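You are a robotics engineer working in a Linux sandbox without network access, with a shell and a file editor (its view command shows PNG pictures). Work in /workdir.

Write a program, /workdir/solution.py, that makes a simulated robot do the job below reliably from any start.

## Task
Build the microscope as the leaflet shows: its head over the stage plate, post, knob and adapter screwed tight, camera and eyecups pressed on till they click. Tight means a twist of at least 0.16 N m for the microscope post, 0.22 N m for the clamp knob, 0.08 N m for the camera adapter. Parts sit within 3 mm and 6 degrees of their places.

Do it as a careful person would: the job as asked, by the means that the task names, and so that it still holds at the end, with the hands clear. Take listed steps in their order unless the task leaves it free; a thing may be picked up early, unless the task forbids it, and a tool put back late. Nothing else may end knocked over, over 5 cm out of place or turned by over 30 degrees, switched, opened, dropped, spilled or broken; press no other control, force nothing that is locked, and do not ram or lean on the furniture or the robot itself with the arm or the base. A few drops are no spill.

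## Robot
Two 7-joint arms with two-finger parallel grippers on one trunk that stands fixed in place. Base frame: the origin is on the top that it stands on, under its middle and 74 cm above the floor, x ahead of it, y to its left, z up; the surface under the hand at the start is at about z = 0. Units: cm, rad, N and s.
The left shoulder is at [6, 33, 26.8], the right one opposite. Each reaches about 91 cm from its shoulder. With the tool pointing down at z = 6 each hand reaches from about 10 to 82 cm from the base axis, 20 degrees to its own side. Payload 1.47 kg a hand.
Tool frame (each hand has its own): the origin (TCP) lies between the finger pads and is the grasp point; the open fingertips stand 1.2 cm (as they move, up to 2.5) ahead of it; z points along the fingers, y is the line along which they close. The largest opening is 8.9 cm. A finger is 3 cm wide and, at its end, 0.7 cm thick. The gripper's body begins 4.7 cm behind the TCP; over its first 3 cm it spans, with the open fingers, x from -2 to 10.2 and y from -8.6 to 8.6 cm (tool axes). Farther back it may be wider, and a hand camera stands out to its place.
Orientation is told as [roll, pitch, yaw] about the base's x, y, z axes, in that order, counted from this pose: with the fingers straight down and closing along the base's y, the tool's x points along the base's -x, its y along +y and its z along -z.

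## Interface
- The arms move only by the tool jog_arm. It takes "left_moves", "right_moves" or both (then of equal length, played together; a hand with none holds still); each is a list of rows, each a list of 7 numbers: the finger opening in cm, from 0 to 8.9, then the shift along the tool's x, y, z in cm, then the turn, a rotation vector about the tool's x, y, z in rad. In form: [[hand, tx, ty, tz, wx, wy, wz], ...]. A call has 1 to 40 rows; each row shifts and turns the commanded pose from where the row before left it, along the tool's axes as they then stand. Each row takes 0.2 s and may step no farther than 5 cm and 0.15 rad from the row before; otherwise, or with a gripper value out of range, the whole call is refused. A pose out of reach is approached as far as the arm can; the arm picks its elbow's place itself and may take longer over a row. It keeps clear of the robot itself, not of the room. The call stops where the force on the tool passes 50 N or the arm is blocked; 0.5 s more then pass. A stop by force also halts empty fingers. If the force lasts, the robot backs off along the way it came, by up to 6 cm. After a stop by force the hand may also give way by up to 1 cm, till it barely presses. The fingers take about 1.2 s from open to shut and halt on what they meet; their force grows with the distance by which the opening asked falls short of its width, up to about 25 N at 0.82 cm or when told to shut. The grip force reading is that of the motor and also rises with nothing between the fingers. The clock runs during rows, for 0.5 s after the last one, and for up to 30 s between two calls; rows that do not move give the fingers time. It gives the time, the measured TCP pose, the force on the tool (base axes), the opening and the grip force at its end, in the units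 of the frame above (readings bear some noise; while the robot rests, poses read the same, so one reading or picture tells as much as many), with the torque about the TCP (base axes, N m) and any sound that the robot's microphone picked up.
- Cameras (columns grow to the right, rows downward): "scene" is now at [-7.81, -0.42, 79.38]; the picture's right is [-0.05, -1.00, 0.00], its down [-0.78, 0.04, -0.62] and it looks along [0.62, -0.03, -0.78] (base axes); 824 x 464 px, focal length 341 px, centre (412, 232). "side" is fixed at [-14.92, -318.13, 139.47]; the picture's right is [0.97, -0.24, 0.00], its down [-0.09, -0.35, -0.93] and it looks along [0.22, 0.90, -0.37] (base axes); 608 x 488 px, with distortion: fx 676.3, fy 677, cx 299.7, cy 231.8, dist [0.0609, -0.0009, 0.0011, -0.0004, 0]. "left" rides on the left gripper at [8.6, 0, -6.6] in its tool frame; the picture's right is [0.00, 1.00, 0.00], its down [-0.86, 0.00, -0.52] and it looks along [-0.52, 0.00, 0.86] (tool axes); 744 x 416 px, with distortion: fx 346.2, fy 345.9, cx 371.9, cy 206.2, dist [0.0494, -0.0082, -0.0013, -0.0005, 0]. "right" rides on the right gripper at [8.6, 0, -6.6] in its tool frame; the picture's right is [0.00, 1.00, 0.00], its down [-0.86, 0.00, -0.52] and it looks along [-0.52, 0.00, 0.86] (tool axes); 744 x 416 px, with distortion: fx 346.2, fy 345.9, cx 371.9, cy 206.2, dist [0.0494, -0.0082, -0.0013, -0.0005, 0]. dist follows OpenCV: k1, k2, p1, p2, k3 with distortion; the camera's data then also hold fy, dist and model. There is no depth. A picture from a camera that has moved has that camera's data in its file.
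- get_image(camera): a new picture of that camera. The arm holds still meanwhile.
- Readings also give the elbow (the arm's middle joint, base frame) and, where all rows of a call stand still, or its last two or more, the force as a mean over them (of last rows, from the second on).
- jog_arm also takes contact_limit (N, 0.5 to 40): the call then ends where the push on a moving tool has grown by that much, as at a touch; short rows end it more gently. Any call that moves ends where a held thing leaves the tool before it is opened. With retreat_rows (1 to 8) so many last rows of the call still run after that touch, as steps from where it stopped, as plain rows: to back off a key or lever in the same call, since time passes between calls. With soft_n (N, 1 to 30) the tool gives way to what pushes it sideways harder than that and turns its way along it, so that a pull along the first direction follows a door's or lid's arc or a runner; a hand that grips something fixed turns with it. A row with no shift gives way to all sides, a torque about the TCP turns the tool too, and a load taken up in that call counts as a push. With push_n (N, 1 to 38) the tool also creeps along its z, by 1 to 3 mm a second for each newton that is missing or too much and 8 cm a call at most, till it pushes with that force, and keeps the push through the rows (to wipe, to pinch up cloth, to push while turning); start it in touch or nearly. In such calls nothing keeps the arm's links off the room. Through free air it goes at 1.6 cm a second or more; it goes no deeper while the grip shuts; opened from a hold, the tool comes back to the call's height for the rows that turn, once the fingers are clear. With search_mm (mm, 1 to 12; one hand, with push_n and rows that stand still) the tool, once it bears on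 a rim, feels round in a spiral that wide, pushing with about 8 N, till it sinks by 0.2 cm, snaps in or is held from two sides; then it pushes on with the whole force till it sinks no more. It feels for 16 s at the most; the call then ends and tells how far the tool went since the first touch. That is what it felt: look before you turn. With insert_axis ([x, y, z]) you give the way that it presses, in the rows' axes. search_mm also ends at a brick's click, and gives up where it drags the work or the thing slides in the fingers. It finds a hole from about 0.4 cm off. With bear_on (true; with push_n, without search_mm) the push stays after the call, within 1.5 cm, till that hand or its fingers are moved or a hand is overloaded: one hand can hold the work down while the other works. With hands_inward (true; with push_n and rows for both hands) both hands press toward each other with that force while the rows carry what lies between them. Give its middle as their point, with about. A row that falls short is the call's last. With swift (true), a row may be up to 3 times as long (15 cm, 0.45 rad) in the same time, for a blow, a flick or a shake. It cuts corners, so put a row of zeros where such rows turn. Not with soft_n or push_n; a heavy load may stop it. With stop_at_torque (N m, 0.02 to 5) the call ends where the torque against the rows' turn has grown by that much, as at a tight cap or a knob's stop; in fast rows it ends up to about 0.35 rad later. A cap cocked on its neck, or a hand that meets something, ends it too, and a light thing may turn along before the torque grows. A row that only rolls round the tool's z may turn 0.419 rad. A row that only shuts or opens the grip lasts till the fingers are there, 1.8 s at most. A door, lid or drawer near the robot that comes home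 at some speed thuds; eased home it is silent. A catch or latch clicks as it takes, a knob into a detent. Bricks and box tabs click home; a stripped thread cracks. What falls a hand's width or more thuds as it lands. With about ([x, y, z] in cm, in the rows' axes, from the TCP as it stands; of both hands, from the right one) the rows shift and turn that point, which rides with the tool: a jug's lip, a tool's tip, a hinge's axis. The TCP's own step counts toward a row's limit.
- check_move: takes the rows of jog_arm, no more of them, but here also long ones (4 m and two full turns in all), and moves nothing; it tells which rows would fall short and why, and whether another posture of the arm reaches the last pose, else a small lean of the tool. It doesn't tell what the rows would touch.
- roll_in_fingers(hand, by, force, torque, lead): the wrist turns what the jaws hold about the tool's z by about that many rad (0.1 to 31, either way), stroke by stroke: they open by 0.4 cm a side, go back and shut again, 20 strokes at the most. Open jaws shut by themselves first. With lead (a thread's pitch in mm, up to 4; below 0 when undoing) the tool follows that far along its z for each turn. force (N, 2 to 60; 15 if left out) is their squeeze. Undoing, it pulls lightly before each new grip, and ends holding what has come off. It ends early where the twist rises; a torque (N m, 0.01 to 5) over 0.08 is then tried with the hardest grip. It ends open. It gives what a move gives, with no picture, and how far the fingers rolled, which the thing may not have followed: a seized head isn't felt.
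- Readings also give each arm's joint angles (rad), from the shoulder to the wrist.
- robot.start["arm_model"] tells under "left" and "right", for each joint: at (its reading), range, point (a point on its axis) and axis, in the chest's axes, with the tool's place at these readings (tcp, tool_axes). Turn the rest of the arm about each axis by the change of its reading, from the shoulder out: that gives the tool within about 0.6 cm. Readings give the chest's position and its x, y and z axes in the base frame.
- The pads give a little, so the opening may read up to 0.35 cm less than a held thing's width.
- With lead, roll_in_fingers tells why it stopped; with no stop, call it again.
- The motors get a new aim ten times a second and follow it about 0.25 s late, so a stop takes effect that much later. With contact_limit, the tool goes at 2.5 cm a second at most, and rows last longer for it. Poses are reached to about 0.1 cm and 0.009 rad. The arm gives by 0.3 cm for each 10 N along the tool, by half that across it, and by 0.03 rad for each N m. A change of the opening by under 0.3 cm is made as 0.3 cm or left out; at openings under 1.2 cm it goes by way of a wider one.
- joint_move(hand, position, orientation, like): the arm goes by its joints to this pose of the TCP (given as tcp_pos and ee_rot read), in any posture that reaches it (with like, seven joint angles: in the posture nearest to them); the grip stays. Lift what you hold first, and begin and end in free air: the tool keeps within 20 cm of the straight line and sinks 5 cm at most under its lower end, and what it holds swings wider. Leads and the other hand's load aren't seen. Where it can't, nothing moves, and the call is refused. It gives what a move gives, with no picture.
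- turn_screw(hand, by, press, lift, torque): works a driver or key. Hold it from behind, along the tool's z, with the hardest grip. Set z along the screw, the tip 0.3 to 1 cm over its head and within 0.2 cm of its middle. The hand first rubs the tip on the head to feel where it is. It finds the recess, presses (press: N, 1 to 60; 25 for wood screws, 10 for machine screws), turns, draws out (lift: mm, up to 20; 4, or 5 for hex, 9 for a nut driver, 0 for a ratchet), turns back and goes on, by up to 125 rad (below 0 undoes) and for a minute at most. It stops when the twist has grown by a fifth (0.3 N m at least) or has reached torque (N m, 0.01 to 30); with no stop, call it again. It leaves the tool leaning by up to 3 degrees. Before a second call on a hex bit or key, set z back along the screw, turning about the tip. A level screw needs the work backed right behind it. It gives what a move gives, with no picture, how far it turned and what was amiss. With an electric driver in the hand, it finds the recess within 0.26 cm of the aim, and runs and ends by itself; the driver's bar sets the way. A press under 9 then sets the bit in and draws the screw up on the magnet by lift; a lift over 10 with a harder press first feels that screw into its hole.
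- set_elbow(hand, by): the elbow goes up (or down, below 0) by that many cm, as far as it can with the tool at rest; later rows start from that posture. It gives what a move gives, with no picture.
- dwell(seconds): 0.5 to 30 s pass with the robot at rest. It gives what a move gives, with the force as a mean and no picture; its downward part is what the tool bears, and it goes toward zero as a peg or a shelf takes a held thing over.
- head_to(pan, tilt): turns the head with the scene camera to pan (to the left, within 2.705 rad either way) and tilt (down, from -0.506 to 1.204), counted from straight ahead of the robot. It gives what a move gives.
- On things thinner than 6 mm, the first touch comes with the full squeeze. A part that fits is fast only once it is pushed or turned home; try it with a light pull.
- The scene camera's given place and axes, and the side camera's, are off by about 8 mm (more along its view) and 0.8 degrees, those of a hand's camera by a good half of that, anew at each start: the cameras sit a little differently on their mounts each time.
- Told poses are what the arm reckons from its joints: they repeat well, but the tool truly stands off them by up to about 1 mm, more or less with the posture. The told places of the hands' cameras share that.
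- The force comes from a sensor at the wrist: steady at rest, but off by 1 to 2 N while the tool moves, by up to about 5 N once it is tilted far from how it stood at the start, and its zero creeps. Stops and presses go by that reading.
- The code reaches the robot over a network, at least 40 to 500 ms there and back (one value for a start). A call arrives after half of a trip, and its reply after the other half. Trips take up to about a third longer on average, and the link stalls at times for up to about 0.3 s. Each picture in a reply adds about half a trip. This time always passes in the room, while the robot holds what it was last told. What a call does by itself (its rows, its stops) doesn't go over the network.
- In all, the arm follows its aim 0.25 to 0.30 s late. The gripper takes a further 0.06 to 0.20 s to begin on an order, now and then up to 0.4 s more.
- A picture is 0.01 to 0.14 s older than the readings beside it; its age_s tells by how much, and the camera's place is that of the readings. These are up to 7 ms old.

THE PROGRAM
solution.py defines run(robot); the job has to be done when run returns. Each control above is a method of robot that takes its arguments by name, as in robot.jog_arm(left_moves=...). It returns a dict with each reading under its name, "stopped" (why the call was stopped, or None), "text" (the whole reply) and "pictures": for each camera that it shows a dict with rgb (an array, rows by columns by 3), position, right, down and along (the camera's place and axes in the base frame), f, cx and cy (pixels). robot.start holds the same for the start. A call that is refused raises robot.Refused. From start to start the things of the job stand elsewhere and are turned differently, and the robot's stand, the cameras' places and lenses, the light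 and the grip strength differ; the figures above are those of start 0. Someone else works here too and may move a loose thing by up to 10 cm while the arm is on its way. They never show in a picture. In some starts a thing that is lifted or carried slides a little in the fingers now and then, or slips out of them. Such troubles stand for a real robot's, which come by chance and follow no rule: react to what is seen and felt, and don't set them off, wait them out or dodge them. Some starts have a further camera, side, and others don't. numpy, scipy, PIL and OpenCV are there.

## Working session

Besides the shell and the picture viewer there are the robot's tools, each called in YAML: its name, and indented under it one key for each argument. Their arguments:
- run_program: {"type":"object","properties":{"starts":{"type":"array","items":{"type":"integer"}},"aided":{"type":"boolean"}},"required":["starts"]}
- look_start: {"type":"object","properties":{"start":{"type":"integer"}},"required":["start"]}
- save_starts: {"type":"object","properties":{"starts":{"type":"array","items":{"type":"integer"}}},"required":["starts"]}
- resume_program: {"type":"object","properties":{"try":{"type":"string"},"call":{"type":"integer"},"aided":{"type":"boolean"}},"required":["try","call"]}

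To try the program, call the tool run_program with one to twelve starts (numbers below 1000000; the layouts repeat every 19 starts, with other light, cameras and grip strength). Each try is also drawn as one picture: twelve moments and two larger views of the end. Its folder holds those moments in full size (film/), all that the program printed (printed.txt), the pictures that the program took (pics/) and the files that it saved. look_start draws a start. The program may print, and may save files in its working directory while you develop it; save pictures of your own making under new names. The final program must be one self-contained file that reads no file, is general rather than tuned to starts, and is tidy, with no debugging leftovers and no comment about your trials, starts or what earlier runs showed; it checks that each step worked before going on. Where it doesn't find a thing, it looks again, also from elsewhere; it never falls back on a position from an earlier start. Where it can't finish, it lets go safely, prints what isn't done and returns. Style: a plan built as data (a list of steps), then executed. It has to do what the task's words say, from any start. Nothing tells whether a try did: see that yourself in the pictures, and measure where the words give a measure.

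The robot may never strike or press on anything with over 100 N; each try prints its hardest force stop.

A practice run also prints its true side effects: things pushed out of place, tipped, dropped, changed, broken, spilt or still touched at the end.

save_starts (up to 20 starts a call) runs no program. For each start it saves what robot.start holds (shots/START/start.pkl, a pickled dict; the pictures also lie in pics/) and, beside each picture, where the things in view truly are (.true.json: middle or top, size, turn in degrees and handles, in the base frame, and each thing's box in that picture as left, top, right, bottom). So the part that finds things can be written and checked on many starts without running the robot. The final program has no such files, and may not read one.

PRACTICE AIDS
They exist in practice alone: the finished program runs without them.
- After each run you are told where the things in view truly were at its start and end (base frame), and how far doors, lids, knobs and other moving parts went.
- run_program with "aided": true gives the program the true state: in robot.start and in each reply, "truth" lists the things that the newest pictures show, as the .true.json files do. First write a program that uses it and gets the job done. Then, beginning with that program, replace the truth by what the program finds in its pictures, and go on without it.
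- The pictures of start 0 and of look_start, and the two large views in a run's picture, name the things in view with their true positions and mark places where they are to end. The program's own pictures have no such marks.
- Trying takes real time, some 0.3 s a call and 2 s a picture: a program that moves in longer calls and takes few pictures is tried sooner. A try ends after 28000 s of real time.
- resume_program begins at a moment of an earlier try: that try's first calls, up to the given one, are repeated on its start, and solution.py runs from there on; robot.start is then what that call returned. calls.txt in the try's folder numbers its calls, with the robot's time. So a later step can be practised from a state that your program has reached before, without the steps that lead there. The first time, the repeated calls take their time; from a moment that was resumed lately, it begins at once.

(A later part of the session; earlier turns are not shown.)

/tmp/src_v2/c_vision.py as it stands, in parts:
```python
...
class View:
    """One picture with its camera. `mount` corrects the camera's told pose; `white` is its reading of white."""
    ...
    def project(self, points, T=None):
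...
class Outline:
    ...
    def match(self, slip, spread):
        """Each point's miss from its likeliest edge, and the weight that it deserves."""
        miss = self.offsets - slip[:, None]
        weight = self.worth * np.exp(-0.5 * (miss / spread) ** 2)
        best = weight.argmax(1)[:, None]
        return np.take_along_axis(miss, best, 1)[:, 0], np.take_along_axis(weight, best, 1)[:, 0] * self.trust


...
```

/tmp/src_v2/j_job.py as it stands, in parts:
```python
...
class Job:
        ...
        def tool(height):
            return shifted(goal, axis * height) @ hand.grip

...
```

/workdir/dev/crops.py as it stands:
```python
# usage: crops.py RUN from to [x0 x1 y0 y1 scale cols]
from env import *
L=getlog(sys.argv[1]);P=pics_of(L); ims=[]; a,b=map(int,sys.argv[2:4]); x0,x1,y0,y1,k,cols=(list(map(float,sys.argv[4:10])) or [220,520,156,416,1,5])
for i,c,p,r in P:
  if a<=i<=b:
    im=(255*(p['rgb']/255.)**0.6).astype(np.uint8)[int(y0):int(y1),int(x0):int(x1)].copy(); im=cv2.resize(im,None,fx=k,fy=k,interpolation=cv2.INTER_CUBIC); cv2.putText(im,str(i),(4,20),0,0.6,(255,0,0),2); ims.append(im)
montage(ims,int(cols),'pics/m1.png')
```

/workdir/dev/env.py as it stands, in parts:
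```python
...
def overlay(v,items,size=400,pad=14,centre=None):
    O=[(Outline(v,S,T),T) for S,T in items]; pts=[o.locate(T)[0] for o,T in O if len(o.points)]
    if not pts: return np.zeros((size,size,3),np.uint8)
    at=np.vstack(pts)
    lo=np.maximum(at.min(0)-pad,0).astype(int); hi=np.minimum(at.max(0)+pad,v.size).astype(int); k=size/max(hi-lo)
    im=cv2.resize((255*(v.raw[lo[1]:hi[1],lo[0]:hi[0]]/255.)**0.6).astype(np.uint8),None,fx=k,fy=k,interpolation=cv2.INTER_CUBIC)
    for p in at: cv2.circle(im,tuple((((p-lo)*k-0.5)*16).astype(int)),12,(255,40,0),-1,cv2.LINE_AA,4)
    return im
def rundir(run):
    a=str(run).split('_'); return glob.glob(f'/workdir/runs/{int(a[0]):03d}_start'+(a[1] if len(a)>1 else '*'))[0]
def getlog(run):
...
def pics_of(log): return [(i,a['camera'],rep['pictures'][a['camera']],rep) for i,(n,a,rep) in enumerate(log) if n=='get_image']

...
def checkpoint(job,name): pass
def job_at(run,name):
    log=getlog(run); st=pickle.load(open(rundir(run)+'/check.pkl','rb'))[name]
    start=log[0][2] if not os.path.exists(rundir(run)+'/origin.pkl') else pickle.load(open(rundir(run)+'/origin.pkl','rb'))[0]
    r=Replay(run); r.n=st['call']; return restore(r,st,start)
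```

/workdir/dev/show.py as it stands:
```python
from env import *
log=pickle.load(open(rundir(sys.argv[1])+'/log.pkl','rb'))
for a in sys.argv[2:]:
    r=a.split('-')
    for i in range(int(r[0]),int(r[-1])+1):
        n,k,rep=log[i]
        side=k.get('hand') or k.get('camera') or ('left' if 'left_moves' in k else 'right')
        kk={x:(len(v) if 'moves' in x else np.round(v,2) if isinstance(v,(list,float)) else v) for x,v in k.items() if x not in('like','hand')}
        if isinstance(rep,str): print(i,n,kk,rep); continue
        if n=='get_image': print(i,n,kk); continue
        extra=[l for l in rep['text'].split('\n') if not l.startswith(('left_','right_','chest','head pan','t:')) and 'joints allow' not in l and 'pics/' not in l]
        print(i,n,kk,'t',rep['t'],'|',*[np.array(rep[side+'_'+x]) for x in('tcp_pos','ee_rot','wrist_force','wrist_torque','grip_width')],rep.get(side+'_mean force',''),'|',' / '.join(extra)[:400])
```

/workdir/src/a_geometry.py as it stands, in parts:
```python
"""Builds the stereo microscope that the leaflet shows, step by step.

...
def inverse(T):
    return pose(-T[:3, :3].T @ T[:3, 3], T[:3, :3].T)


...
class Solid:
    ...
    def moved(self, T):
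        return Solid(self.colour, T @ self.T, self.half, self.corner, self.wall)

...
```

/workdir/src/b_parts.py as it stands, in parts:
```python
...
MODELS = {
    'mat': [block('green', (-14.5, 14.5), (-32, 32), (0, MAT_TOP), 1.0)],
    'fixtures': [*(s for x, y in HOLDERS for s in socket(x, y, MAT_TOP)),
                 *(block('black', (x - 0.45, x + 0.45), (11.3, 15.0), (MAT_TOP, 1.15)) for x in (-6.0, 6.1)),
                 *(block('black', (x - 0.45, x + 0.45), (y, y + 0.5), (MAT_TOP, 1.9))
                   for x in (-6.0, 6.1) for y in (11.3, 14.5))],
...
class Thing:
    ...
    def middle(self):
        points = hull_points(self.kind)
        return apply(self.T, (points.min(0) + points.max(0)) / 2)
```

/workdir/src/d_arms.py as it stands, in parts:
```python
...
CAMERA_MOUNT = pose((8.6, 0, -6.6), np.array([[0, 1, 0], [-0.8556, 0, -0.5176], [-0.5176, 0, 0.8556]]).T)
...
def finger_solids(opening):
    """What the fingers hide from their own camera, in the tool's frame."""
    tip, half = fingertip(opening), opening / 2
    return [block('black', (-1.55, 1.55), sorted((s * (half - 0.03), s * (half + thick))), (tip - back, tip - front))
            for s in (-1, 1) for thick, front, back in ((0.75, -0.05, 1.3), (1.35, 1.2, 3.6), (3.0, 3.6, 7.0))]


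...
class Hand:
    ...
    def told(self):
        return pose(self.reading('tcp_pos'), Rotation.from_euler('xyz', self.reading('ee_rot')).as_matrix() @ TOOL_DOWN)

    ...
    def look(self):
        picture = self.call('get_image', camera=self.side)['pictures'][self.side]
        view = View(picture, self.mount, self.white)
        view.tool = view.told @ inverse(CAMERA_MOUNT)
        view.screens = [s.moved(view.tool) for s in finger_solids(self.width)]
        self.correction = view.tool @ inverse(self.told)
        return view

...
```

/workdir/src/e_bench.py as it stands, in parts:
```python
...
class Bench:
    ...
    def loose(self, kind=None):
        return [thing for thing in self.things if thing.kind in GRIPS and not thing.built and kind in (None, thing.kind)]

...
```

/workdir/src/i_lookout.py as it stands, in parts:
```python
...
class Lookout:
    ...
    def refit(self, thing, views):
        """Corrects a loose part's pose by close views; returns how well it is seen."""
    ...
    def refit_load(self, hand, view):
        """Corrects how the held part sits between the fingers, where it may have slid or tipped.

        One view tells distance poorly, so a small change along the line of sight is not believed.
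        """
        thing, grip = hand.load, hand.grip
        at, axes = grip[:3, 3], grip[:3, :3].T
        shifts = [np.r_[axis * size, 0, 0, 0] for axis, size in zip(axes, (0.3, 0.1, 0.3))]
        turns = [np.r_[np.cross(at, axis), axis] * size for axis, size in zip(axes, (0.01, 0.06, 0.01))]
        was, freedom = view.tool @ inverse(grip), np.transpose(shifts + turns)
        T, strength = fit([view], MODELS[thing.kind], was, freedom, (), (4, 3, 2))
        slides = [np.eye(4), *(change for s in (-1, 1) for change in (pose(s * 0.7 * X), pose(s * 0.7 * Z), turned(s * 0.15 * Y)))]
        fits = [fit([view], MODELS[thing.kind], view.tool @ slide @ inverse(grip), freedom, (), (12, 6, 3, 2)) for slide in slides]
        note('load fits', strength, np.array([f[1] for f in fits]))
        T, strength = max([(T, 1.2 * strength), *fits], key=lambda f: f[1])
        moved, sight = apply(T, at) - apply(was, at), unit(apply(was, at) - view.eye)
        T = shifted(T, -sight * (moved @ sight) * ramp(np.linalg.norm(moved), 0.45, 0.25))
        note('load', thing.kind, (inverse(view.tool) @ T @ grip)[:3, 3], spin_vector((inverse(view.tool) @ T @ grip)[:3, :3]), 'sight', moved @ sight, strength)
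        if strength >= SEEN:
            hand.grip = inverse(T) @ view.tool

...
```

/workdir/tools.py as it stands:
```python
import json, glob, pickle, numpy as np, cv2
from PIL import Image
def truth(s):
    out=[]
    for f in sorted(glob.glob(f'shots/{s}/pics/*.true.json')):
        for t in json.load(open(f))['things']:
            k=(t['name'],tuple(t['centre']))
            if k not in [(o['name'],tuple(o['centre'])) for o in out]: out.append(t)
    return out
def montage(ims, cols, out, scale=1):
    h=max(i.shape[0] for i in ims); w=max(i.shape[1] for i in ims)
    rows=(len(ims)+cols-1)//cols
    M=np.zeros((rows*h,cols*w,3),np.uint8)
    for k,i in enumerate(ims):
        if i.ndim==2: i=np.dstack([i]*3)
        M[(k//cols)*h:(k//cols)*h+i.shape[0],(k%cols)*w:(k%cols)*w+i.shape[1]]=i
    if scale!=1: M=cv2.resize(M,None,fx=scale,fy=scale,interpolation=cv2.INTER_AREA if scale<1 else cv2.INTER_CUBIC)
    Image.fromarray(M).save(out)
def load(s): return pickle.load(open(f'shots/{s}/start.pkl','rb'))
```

```bash
cd /workdir; cat > dev/n.py <<'E'
# usage: n.py RUN [from [to]] [-a]; prints the notes, briefly
import sys,glob,re
a=sys.argv[1].split('_'); d=glob.glob(f'/workdir/runs/{int(a[0]):03d}_start'+(a[1] if len(a)>1 else '*'))[0]
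nums=[int(x) for x in sys.argv[2:] if x.isdigit()]+[0,10**6][len([x for x in sys.argv[2:] if x.isdigit()]):]
last=None;rep=0
for l in open(d+'/notes.txt'):
    m=re.match(r'\[(\d+)\] (.*)',l)
    if not m or not nums[0]<=int(m[1])<=nums[1]: continue
    if '-a' not in sys.argv and m[2].startswith(('found','refit','there','microscope','load fits','above','descent','lifted','width','push','calib')): continue
    if m[2]==last: rep+=1; continue
    if rep: print('   x',rep); rep=0
    last=m[2]; print(re.sub(r' +',' ',l.rstrip())[:220])
E
python3 dev/n.py 19_38 -a | head -130
```

```text
[8] calibrated right 3 [51.39 -7.98] 0.00 0.66
[24] calibrated left 3 [51.57 -7.98] -0.00 0.68
[33] found head [ 46.45 -35.92 0.75] 0.59
[33] found focus arm [ 40.81 -23.5 0.8 ] 0.58
[33] found sleeve [ 59.05 -22.5 0.72] 0.60
[33] found post [60.42 5.33 2.26] 0.48
[33] found camera [52.21 30.34 0.08] 0.65
[33] found knob [68.52 24.22 -0.01] 0.74
[33] found stage plate [67.39 12.92 0.49] 0.65
[33] found eyepiece [46.28 10.49 0.75] 0.35
[33] found eyepiece [40.38 10.8 0.77] 0.35
[33] found adapter [48.23 18.67 0.65] 0.72
[33] found lamp [ 67.67 -22.92 0.72] 0.63
[33] found lamp [ 57.69 -36.7 1.81] 0.51
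[33] found eyecup [54.79 11.51 0.76] 0.46
[33] found eyecup [60.29 12.12 0.78] 0.37
[33] == stage plate t 63.40
[33] leg stage plate 2.83 left 0 [52.17 -7.98 2.3 ] True
[38] refit stage plate [-0. 0.01 0.03] up [-0.18 -0.03 0.98] 0.55
[38] leg stage plate 2.49 left 0 [52.17 -7.98 2.3 ] True
[41] there stage plate [-0.17 -0.02 -0.18] 0.61
[41] refit stage plate [-0.04 -0.03 -0.03] up [0.13 0.04 0.99] 0.63
[43] descent [ 0.03 -0.08 -0.01] [-0.5 0.1 -0.2]
[44] there stage plate [-0.07 0.04 -0. ] 0.47
[45] width 5.76 5.80 [-0.4 0. -0.1] 26.5
[46] lifted None 5.76 [-0.3 -0.2 -0.8]
[48] == stage plate hover t 102.40
[49] load fits 0.54 [0.54 0.53 0.09 0.54 0.33 0.53 0.53]
[49] load stage plate [0.03 0. 0.04] [ 0. -0.02 -0. ] sight 0.01 0.65
[49] microscope [-0.05 -0. 0.01] -0.01 0.68
[49] microscope [ 0. -0. 0.] -0.00 0.68
[50] above [-0.03 0.05 0.77] [-0.5 0.3 -0.9] 5.76
[52] press [-0.02 0.02 0.06] [-2. 1.9 3.2] 5.76
[58] microscope [0.05 0.01 0.04] 0.06 0.69
[58] microscope [ 0. -0. 0.] 0.00 0.69
[58] seated stage plate [ 0.04 -0.06 0.01] [-1.01 -0.99 0. ] 0.68
[58] == left lamp t 116.30
[58] leg lamp 8.43 right 8 [52.16 -1.58 2.35] True
[64] refit lamp [-0.06 -0.1 -0.13] up [-0.02 1. -0.09] 0.52
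[64] leg lamp 8.90 right 8 [52.16 -1.58 2.35] True
[67] there lamp [ 0. -0.07 0.01] 0.52
[67] refit lamp [-0.03 -0.03 0. ] up [-0.05 0.99 -0.09] 0.52
[69] descent [ 0.07 -0.03 -0.01] [-0.4 0.2 -0.2]
[70] there lamp [ 0.08 -0.09 0.09] 0.28
[71] width 1.22 1.17 [-0.5 0.1 -0.2] 26.6
[72] lifted None 1.22 [-0.4 0.2 -0.3]
[75] == left lamp hover t 165.40
[76] load fits 0.24 [0.3 0.14 0.19 0.27 0.11 0.22 0.18]
[76] load lamp [ 0.27 0.11 -0.34] [-0. 0.03 0. ] sight -0.43 0.30
[76] microscope [-0.12 -0.07 -0.09] 0.27 0.76
[76] microscope [-0. 0. -0.] 0.00 0.63
[77] above [-0.1 0.01 1.86] [ 0.4 -0.6 0.4] 1.22
[79] press [-0.16 -0.08 1.4 ] [-0.5 -0.2 0.1] 1.22
[80] search [-0.15 0.11 0.48] [-1.1 3.1 1.3] 1.22
[82] load fits 0.33 [0.33 0.14 0.16 0.16 0.09 0.13 0.17]
[82] load lamp [-0.03 -0.03 -0.04] [ 0. 0.02 -0. ] sight -0.05 0.40
[82] microscope [-0.02 -0.02 -0. ] -0.04 0.78
[82] microscope [-0. 0. -0.] -0.00 0.63
[83] above [-0.08 -0.05 1.82] [-0.5 0. 0. ] 1.22
[85] press [-0.14 0.03 1.74] [-2. -1. 3.7] 1.22
[86] search it sank and bears again, or is held from two sides; the commanded pose is now the measured one [-0.11 0.12 0.52] [-0.7 0.4 0.6] 1.22
[88] leg lamp 1.16 right 0 [52.02 -1.66 2.26] True
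[94] refit lamp [-0.11 0.15 -0.3 ] up [-0.03 -0. 1. ] 0.44
[94] leg lamp 1.18 right 0 [52.02 -1.66 2.26] True
[97] there lamp [ 0.05 -0.07 0.22] 0.49
[97] refit lamp [ 0.08 -0.02 0.02] up [-0.06 -0.02 1. ] 0.47
[99] descent [-0. -0.01 0.01] [-0.4 0. -0.2]
[100] there lamp [ 0.07 -0.01 0.06] 0.32
[101] width 1.82 1.68 [ 0.5 -1. 0. ] 26.9
[102] lifted None 1.79 [-0.3 0.1 -0.4]
[103] == left lamp hover t 228.90
[104] load fits 0.32 [0.36 0.33 0.34 0.38 0.27 0.3 0.31]
[104] load lamp [-0.03 -0.06 -0.04] [ 0.01 0.04 -0.01] sight -0.07 0.39
[104] microscope [-0.05 0.07 0.02] -0.06 0.49
[104] microscope [-0. -0. 0.] -0.00 0.53
[105] above [-0.08 0.04 1.81] [-0.3 0. -0.2] 1.79
[107] press [-0.08 0.02 1.59] [-0.5 -0.3 2.9] 1.79
[108] search it sank and bears again, or is held from two sides; the commanded pose is now the measured one [-0.22 0.15 0.14] [-0.6 -0.1 0.7] 1.79
[114] microscope [ 0.02 0.02 -0.01] 0.04 0.61
[114] microscope [-0.01 -0. 0.01] 0.00 0.56
[114] seated left lamp [0.02 0.06 0.12] [-0.33 1.25 -1.52] 0.48
[114] == right lamp t 245.20
[114] leg lamp 14.32 right 53 [33.83 37.78 0.62] False
[118] refit lamp [ 0.06 -0.07 -0.01] up [0.09 1. 0.02] 0.49
[118] leg lamp 14.05 right 53 [33.83 37.78 0.62] False
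[121] there lamp [-0.02 -0. 0.02] 0.43
[121] refit lamp [-0.1 -0.04 -0.02] up [ 0.29 0.96 -0.05] 0.46
[123] descent stopped in row 8 (ri [ 0.04 0.07 -0.59] [-0.9 -0.3 1.3]
[124] TROUBLE the fingers missed the lamp None ['', '']
[124] leg lamp inf left 0 [ 52.04 -14.37 2.28] True
[128] refit lamp [0.08 0.02 0.01] up [0.12 0.99 0.01] 0.49
[128] leg lamp 15.27 right 67 [ 63.31 -49.24 0.62] False
[131] there lamp [0.01 0.17 0.06] 0.48
[131] refit lamp [-0.02 0.01 -0.04] up [0.13 0.99 0.01] 0.48
[133] descent stopped in row 8 (ri [ 0.07 -0.03 -0.08] [ 0. -0.2 0.1]
[134] there lamp [-0. 0.12 0.06] 0.50
[135] width 1.22 1.17 [ 0. -0.1 -0.1] 26.9
[136] lifted None 1.22 [-0.1 0.2 -0.6]
[140] load fits 0.40 [0.4 0.23 0.29 0.25 0.21 0.38 0.18]
[140] load lamp [-0.02 -0.01 -0.03] [0. 0. 0.] sight -0.05 0.48
[143] put down [ 0.08 -0.1 0.01] [-0.9 0.2 2.3]
[145] leg lamp 5.33 right 5 [ 52.04 -14.37 2.28] True
[149] refit lamp [-0.03 -0.05 -0.02] up [0.02 1. 0.06] 0.53
[149] leg lamp 5.03 right 5 [ 52.04 -14.37 2.28] True
[151] there lamp [-0.03 0.13 0.15] 0.47
[151] refit lamp [-0.05 0.05 -0.04] up [0.03 1. 0.08] 0.48
[153] descent [ 0.03 0.01 -0.01] [ 0. 0.1 -0.4]
[155] width 1.22 1.17 [ 0.1 0. -0.2] 27.0
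[156] lifted None 1.22 [ 0. 0.3 -0.6]
[160] == right lamp hover t 348.90
[161] load fits 0.59 [0.59 0.45 0.52 0.46 0.33 0.47 0.63]
[161] load lamp [-0.01 -0.06 -0.01] [-0. 0.02 0. ] sight 0.03 0.71
[161] microscope [-0.08 0.01 0.05] -0.19 0.66
[161] microscope [ 0.03 -0. -0.01] -0.00 0.55
[162] above [0.01 0.04 1.84] [-0.1 -0.4 0. ] 1.22
[164] press [-0.04 0.03 0.07] [-2.4 -1. 4.4] 1.22
[172] microscope [ 0.01 0.03 -0.02] 0.24 0.65
[172] microscope [-0.01 -0. -0.01] 0.04 0.48
[172] seated right lamp [-0.01 0. 0.07] [-0.59 3.01 0.76] 0.55
[172] == post t 366.90
[172] leg post 5.28 right 14 [ 38.05 -48.48 0. ] False
[176] refit post [-0.23 -0.14 0.19] up [-1. -0. -0.01] 0.52
[176] leg post 5.26 right 14 [ 38.05 -48.48 0. ] False
[180] there post [-0.48 0.09 -0.82] 0.51
[180] TROUBLE the post is not where it was None ['', '']
[180] leg post 5.44 left 15 [57.58 20.51 0.7 ] False
[187] refit post [ 0.15 -0.06 0.14] up [ 1. 0. -0.02] 0.48
[187] leg post 5.34 left 15 [57.58 20.51 0.7 ] False
[190] there post [ 0.13 0.06 -0.09] 0.39
[190] refit post [ 0.11 0.06 -0.09] up [ 0.97 0.26 -0.01] 0.39
```

```bash
cd /workdir && python3 dev/n.py 19_38 190 | head -30; python3 dev/show.py 19_38 193-199 | cut -c1-260; python3 dev/n.py 19_39 | head -60; python3 dev/show.py 19_39 100-108 | cut -c1-250
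```

```text
[196] TROUBLE joint_move was refused: it found no way there; nothing moved None ['', '']
193 get_image {'camera': 'left'}
194 jog_arm {'left_moves': 1} t 425.9 | [50.46  4.73  4.07] [ 0.27 -0.36 -0.1 ] [-0.9 -2.1  0.1] [0.   0.03 0.08] 2.5 [-0.44, -0.94, 0.0] | 
195 jog_arm {'left_moves': 7, 'contact_limit': 12} t 428.7 | [50.51  4.79  9.05] [ 0.27 -0.36 -0.1 ] [-0.3  0.  -2.8] [ 0.   -0.05 -0.01] 2.5  | 
196 joint_move {'position': array([53.36,  6.27, 12.26]), 'orientation': array([-0.59,  0.15,  1.29])} it found no way there; nothing moved
197 jog_arm {'left_moves': 6} t 431.2 | [50.51  4.8   9.03] [ 0.28 -0.36 -0.1 ] [-0.4  0.2 -3.1] [-0.02 -0.08 -0.03] 2.5 [-0.27, -0.01, -2.97] | 
198 joint_move {'position': array([53.32,  6.23, 12.2 ]), 'orientation': array([-0.59,  0.15,  1.29])} it found no way there; nothing moved
199 jog_arm {'left_moves': 6} t 434.9 | [50.51  4.8   9.03] [ 0.28 -0.36 -0.1 ] [-0.3 -0.2 -3.1] [ 0.03 -0.07 -0.01] 2.5 [-0.27, -0.02, -2.93] | 
[33] == stage plate t 53.80
[33] leg stage plate 3.65 left 0 [52.15 12.18 2.3 ] True
[38] leg stage plate 3.13 left 0 [52.15 12.18 2.3 ] True
[48] == stage plate hover t 90.00
[49] load stage plate [ 0.04 -0.02 0.05] [ 0.01 -0.02 0. ] sight 0.09 0.61
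[52] press [ 0.03 -0.07 0.14] [-1. -0.2 3.9] 5.74
[58] seated stage plate [-0.03 0.03 -0.02] [ 1.03 -0.97 -0. ] 0.61
[58] == left lamp t 101.80
[58] leg lamp 10.85 left 33 [35.5 48.9 0.62] False
[65] leg lamp 11.00 left 33 [35.5 48.9 0.62] False
[77] load lamp [-0.03 -0.02 -0.04] [-0. 0.02 0.01] sight -0.03 0.67
[80] put down [0.14 0.05 0.13] [-0.8 -0.3 2.6]
[82] leg lamp 4.00 left 3 [52.1 18.56 2.31] True
[87] leg lamp 4.07 left 3 [52.1 18.56 2.31] True
[97] == left lamp hover t 189.30
[98] load lamp [0.03 0.04 0.03] [ 0.01 -0.01 -0.01] sight -0.01 0.61
[101] press [ 0.03 -0. 0.01] [-1.3 -0.5 4.7] 1.18
[107] seated left lamp [ 0.05 -0. 0.05] [-0.82 -0.19 -1.98] 0.55
[107] == right lamp t 201.80
[107] leg lamp 8.03 right 33 [ 54.74 -21.18 0.62] False
[107] TROUBLE the left hand finds no way aside None ['', '']
[107] leg lamp 8.03 right 33 [ 54.74 -21.18 0.62] False
[107] TROUBLE the left hand finds no way aside None ['', '']
[107] leg lamp 8.03 right 33 [ 54.74 -21.18 0.62] False
[107] TROUBLE the left hand finds no way aside None ['', '']
[107] leg lamp 8.03 right 33 [ 54.74 -21.18 0.62] False
[107] TROUBLE the left hand finds no way aside None ['', '']
[107] leg lamp 8.03 right 33 [ 54.74 -21.18 0.62] False
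[107] TROUBLE the left hand finds no way aside None ['', '']
[107] leg lamp 8.03 right 33 [ 54.74 -21.18 0.62] False
[107] TROUBLE the left hand finds no way aside None ['', '']
[107] leg lamp 8.03 right 33 [ 54.74 -21.18 0.62] False
[107] TROUBLE the left hand finds no way aside None ['', '']
[107] leg lamp 8.03 right 33 [ 54.74 -21.18 0.62] False
[107] TROUBLE the left hand finds no way aside None ['', '']
[107] leg lamp 8.03 right 33 [ 54.74 -21.18 0.62] False
[107] TROUBLE the left hand finds no way aside None ['', '']
[107] leg lamp 8.03 right 33 [ 54.74 -21.18 0.62] False
[107] TROUBLE the left hand finds no way aside None ['', '']
[107] leg lamp 8.03 right 33 [ 54.74 -21.18 0.62] False
[107] TROUBLE the left hand finds no way aside None ['', '']
[107] leg lamp 8.03 right 33 [ 54.74 -21.18 0.62] False
[107] TROUBLE the left hand finds no way aside None ['', '']
[107] leg lamp 8.03 right 33 [ 54.74 -21.18 0.62] False
[107] TROUBLE the left hand finds no way aside None ['', '']
[107] leg lamp 8.03 right 33 [ 54.74 -21.18 0.62] False
[107] TROUBLE the left hand finds no way aside None ['', '']
[107] leg lamp 8.03 right 33 [ 54.74 -21.18 0.62] False
[107] TROUBLE the left hand finds no way aside None ['', '']
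[107] leg lamp 8.03 right 33 [ 54.74 -21.18 0.62] False
[107] TROUBLE the left hand finds no way aside None ['', '']
[107] leg lamp 8.03 right 33 [ 54.74 -21.18 0.62] False
[107] TROUBLE the left hand finds no way aside None ['', '']
[107] leg lamp 8.03 right 33 [ 54.74 -21.18 0.62] False
[107] TROUBLE the left hand finds no way aside None ['', '']
[107] leg lamp 8.03 right 33 [ 54.74 -21.18 0.62] False
[107] TROUBLE the left hand finds no way aside None ['', '']
[107] leg lamp 8.03 right 33 [ 54.74 -21.18 0.62] False
[107] TROUBLE the left hand finds no way aside None ['', '']
[107] leg lamp 8.03 right 33 [ 54.74 -21.18 0.62] False
100 jog_arm {'left_moves': 10, 'contact_limit': 4, 'soft_n': np.float64(1.5)} t 193.6 | [54.07 18.49  6.31] [ 0.02 -0.5   3.13] [ 0.5 -0.6  0. ] [ 0.07  0.02 -0.03] 1.18  | 
101 jog_arm {'left_moves': 3, 'push_n': 3, 'insert_axis': array([ 0.48, -0.01,  0.88])} t 195.0 | [54.09 18.49  6.3 ] [ 0.02 -0.5   3.13] [-1.3 -0.5  4.7] [ 0.1   0.2  -0.05] 1.18 [-0.82, -0.33, 3.21] | 
102 jog_arm {'left_moves': 1} t 196.8 | [54.09 18.49  6.3 ] [ 0.02 -0.5   3.13] [ 0.1 -0.6 -0.2] [ 0.09  0.02 -0.05] 2.59 [0.09, -0.56, -0.1] | 
103 jog_arm {'left_moves': 6} t 198.6 | [57.36 18.6  12.36] [ 0.02 -0.5   3.13] [ 0.1 -0.6 -0.4] [ 0.07  0.01 -0.05] 2.59  | 
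104 joint_move {'position': array([59.83, 17.25, 16.18]), 'orientation': array([ 0.  , -0.43,  3.14])} t 199.8 | [59.87 17.22 16.17] [-0.   -0.43  3.14] [-0.1 -0.4 -0.5] [ 0.07  0.   -0.04] 2.59  | 
105 get_image {'camera': 'left'}
106 joint_move {'position': array([55.95, 10.53, 16.18]), 'orientation': array([-0.  , -0.43,  2.09])} t 201.8 | [55.99 10.59 16.22] [ 0.   -0.43  2.09] [-0.1 -0.5  0.1] [ 0.07 -0.04 -0.04] 2.59  | 
107 get_image {'camera': 'left'}Traceback (most recent call last):
  File "/workdir/dev/show.py", line 6, in <module>
    n,k,rep=log[i]
            ~~~^^^
IndexError: list index out of range
```

```bash
cd /workdir && cat > dev/v6.py <<'E'
# usage: v6.py RUN checkpoint... : in-hand overlays at hover
from env import *
ims=[]
for name in sys.argv[2:]:
    job=job_at(sys.argv[1],name+' hover'); hand=[h for h in job.hands if h.load][0]; thing=hand.load
    view=hand.look(); S=MODELS[thing.kind]
    ims.append(overlay(view,[(S,view.tool@inverse(hand.grip))],480,40))
    job.lookout.refit_load(hand,view)
    ims.append(overlay(view,[(S,view.tool@inverse(hand.grip))],480,40))
    ims.append((255*(view.raw[:,130:610]/255.)**0.6).astype(np.uint8))
montage(ims,3,'pics/m1.png')
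E
python3 dev/v6.py 19_38 'left lamp'; python3 dev/crops.py 19_38 76 82 130 610 0 416 1 3; cp pics/m1.png pics/m2.png;  python3 dev/v6.py 19_38 'left lamp' >/dev/null
```

```text
load fits 0.32 [0.36 0.33 0.34 0.38 0.27 0.3  0.31]
load lamp [-0.03 -0.06 -0.04] [ 0.01  0.04 -0.01] sight -0.07 0.39
```

View /workdir/pics/m1.png

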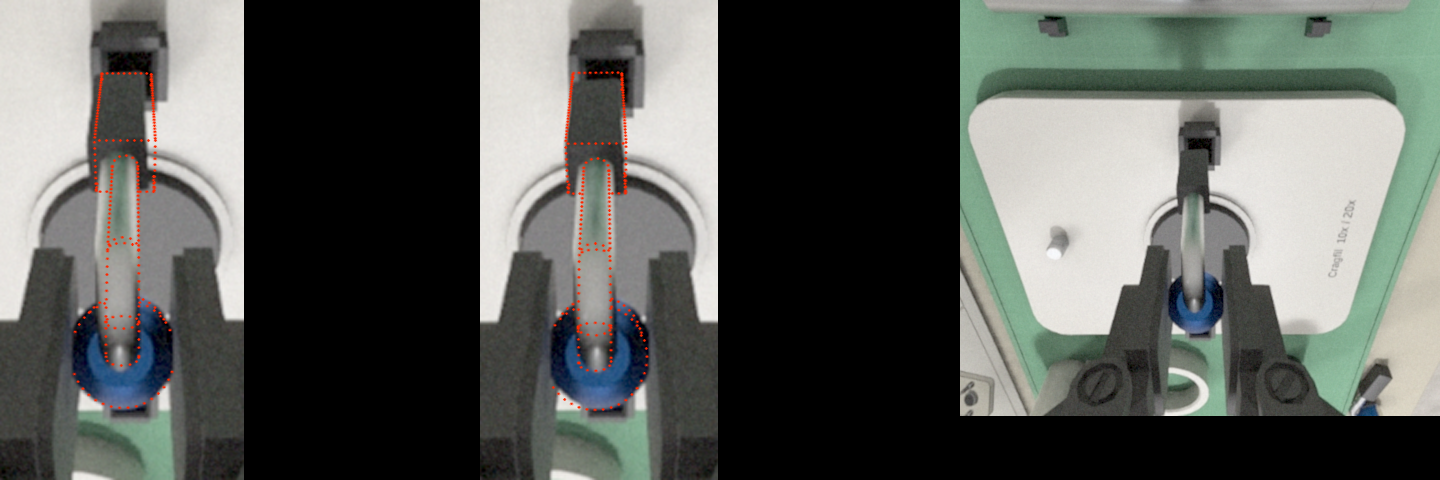

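View /workdir/pics/m2.png

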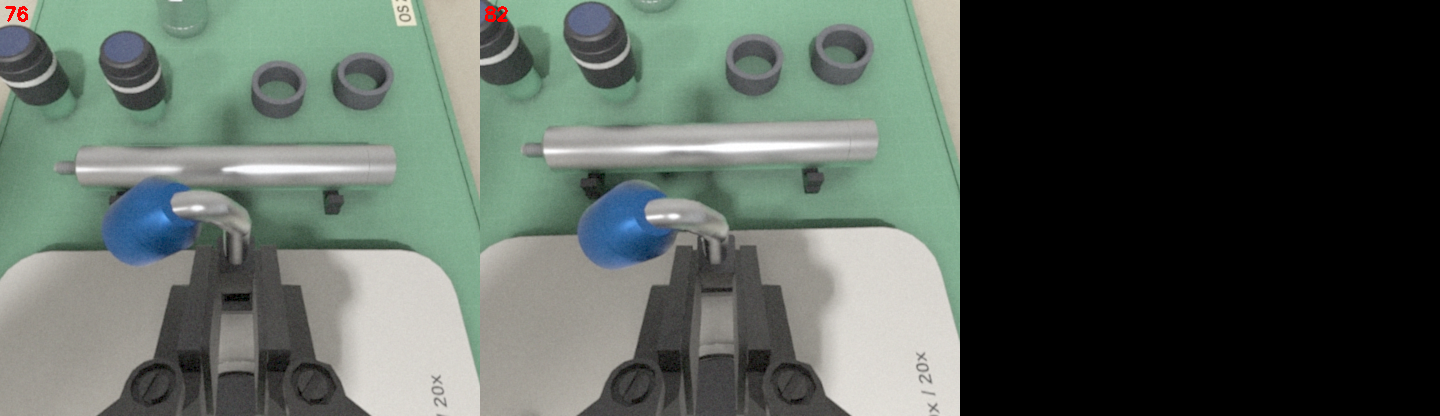

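```bash
cd /workdir && cat > dev/v7.py <<'E'
# side views of lamps with the fitted model
from env import *
def lamp_views():
    out=[]
    for run,name,calls in (('19_38','left lamp',(62,64,67,70)),('19_38','right lamp',(116,118,121,128)),('19_39','left lamp',(63,65))):
        job=job_at(run,name); L=getlog(run); P={i:(c,p) for i,c,p,r in pics_of(L)}
        vs=[]
        for i in P:
            if calls[0]-1<=i<=calls[-1]:
                c,p=P[i]; h=[h for h in job.hands if h.side==c][0]; v=View(p,h.mount,h.white); v.tool=v.told@inverse(CAMERA_MOUNT)
                w=[r for n,a,r in L[:i] if isinstance(r,dict) and c+'_grip_width' in r][-1][c+'_grip_width']
                v.screens=[s.moved(v.tool) for s in finger_solids(w)]; vs.append(v)
        th=min(job.bench.loose('lamp'),key=lambda t:np.linalg.norm(vs[0].project(t.middle())-vs[0].centre))
        job.lookout.refit(th,vs); out.append((vs,th.T))
    return out
if __name__=='__main__':
    ims=[overlay(v,[(MODELS['lamp'],T)],380,12) for vs,T in lamp_views() for v in vs]
    montage(ims[:12],4,'pics/m1.png')
E
python3 dev/v7.py
```

```text
refit lamp [-0.05 -0.1  -0.11] up [ 0.01  0.99 -0.1 ] 0.44
refit lamp [ 0.05 -0.07 -0.01] up [0.12 0.99 0.01] 0.47
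refit lamp [0.17 0.39 0.03] up [0.01 1.   0.01] 0.47
```

View /workdir/pics/m1.png

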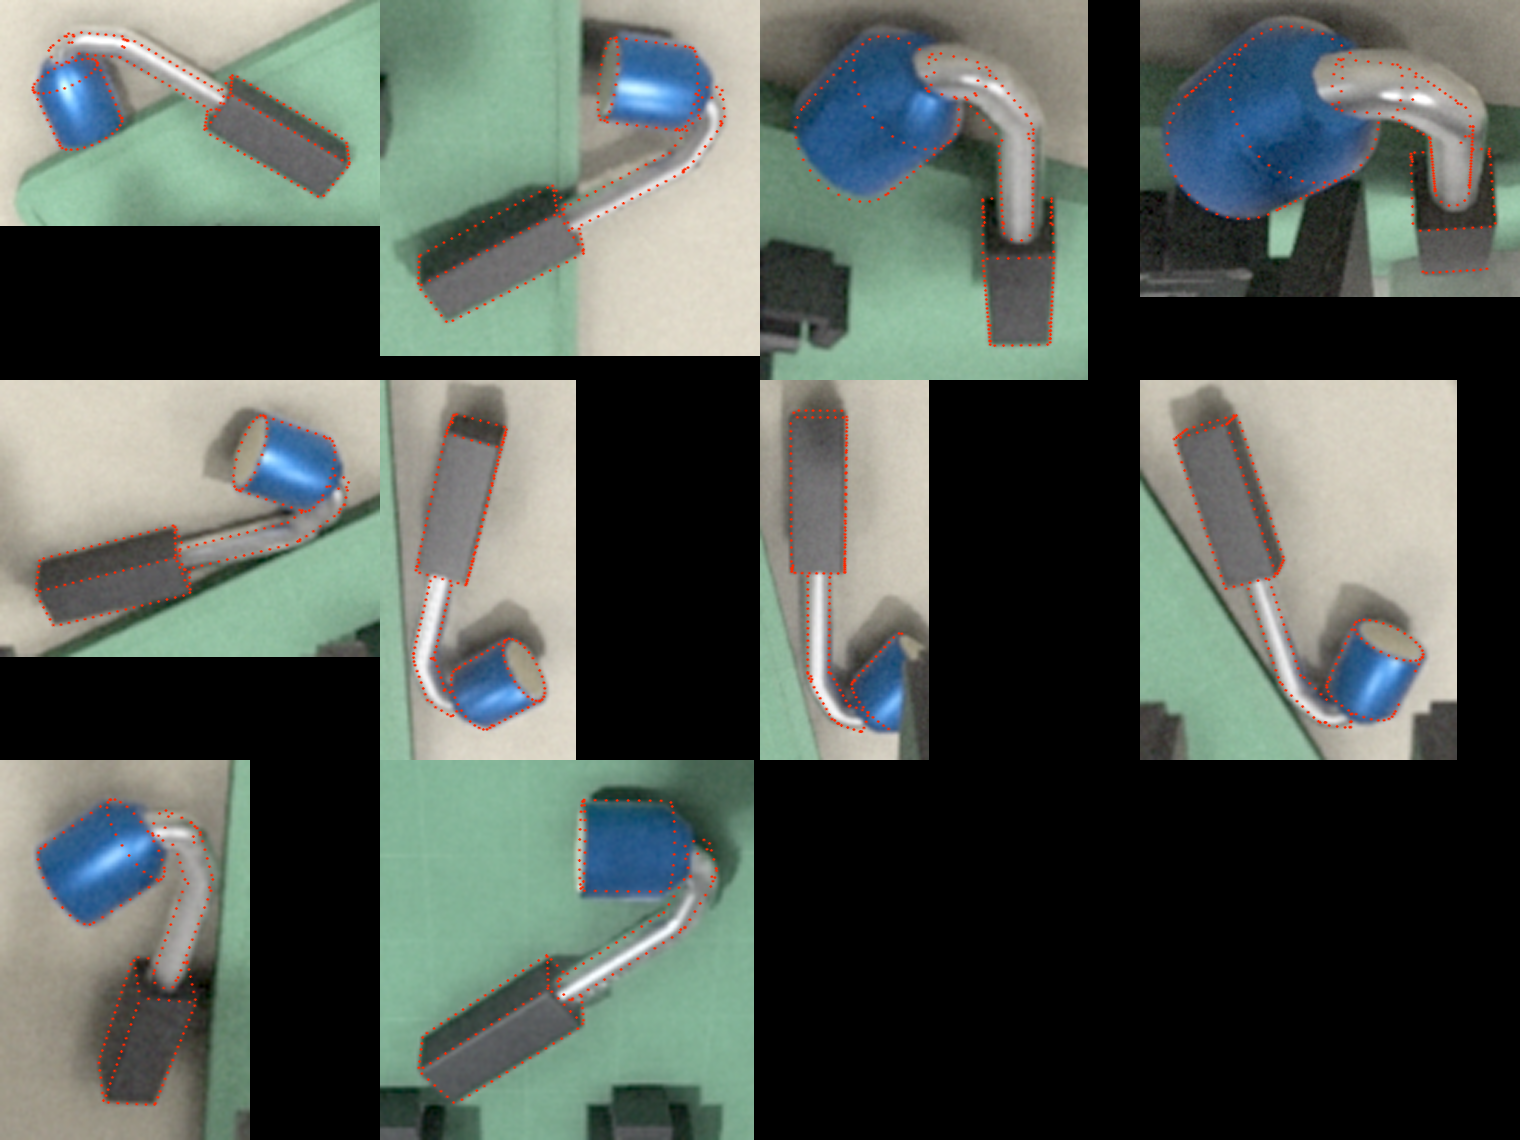

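```bash
cd /workdir && sed -n 1,60p dev/geo.py
```

```text
import sys; sys.path.insert(0,'dev'); sys.path.insert(0,'.')
from tools import *
exec(open('src/a_geometry.py').read()); exec(open('src/c_vision.py').read())
np.set_printoptions(precision=3,suppress=True,linewidth=200)
L=pickle.load(open('runs/004_start0/log.pkl','rb'))
NOM=pose([8.6,0,-6.6],np.array([[0,1,0],[-0.8556,0,-0.5176],[-0.5176,0,0.8556]]).T)
def fingers(w):
    tip=1.2+math.sqrt(5.5**2-(w/2-0.893)**2)-4.204
    return [block('black',(-1.6,1.6),sorted((s*(w/2-0.1),s*(w/2+1.4))),(tip-6,tip+0.1)) for s in(-1,1)]
def mk(l,usetool=False):
    h=l['cam']; st=l['state']; T=pose(st[h+'_tcp_pos'],Rotation.from_euler('xyz',st[h+'_ee_rot']).as_matrix()@TOOL_DOWN)
    v=View(l['pic'],white=(190,187,178)); v.hand=h; v.tool=T; v.screens=[s.moved(T) for s in fingers(st[h+'_grip_width'])]
    if usetool: v.told=T@NOM; v.set_mount(np.eye(4))
    return v
def overlay(o,T,k=3,pad=12,size=None):
    at,n=o.locate(T); v=o.view
    lo=np.maximum(at.min(0)-pad,0).astype(int); hi=np.minimum(at.max(0)+pad,v.size).astype(int)
    if size: k=size/max(hi-lo)
    im=cv2.resize((255*(v.raw[lo[1]:hi[1],lo[0]:hi[0]]/255.)**0.6).astype(np.uint8),None,fx=k,fy=k,interpolation=cv2.INTER_CUBIC)
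    for p in at: cv2.circle(im,tuple((((p-lo)*k-0.5)*16).astype(int)),14,(255,40,0),-1,cv2.LINE_AA,4)
    return im
def dimfit(views,model,dims,free,T,pose_prior,mounts=None,reaches=(8,5,3,2,2,2),dimprior=0.5,others=()):
    dims=dict(dims); hands=sorted({v.hand for v in views}) if mounts is not None else []
    for reach in reaches:
        S=model(**dims); O=[o for o in (Outline(v,S,T,others) for v in views) if len(o.points)>10]
        for o in O: o.search(T,reach); o.p0=o.points.copy()
        # how each point moves with each dimension
        for o in O:
            o.dP=np.zeros((len(free),)+o.points.shape)
        for j,k in enumerate(free):
            S2=model(**{**dims,k:dims[k]+1e-3})
            for o in O:
                for i,(a,b) in enumerate(zip(S,S2)):
                    m=o.owner==i; p=apply(a.back,o.p0[m]); q=p.copy(); q[:,2]*=b.half[2]/a.half[2]
                    c=np.clip(p[:,:2],-(a.half[:2]-a.corner),a.half[:2]-a.corner); r=p[:,:2]-c; rn=np.linalg.norm(r,axis=1)
                    if a.corner:
                        inner=(rn<a.corner-a.wall/2) if a.wall else np.zeros(len(p),bool)
                        q[:,:2]=c*np.where(a.half[:2]-a.corner>1e-6,(b.half[:2]-b.corner)/np.maximum(a.half[:2]-a.corner,1e-6),1)+unit(r)*(rn+b.corner-a.corner-inner*(b.wall-a.wall))[:,None]
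                    else:
                        inner=(np.abs(p[:,:2])<a.half[:2]-a.wall/2).all(1) if a.wall else np.zeros(len(p),bool)
                        q[:,:2]=p[:,:2]*(b.half[:2]-inner[:,None]*b.wall)/(a.half[:2]-inner[:,None]*a.wall)
                    o.dP[j,m]=(apply(b.T,q)-o.p0[m])/1e-3
        nf=len(free)
        def slips(x):
            out=[]
            for o in O:
                o.points=o.p0+np.tensordot(x[6:6+nf],o.dP,1); cam=None
                if hands: i=6+nf+6*hands.index(o.view.hand); cam=nudged(o.view.T,x[i:i+6])
                out.append(o.slip(nudged(T,x[:6]),cam))
            return out
        prior=np.r_[pose_prior,[dimprior]*nf,[1,1,1,.02,.02,.02]*len(hands)]
        x,C=settle(O,slips,max(0.7,reach/2.5),prior)
        res=[o.match(s,0.7) for o,s in zip(O,slips(x))]
        T=nudged(T,x[:6])
        for j,k in enumerate(free): dims[k]+=x[6+j]
        for j,h in enumerate(hands): mounts[h]=nudged(mounts[h],x[6+nf+6*j:12+nf+6*j])
        if hands:
            for v in views: v.set_mount(mounts[v.hand])
    print('rms',np.array([np.sqrt((m*m*w).sum()/w.sum()) for m,w in res]),'support',np.array([w.sum()/o.trust.sum() for o,(m,w) in zip(O,res)]))
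    print('T',T[:3,3],'yaw %.1f tilt %.1f'%(np.degrees(yaw_of(T)),np.degrees(angle_between(T[:3,2],Z))))
```

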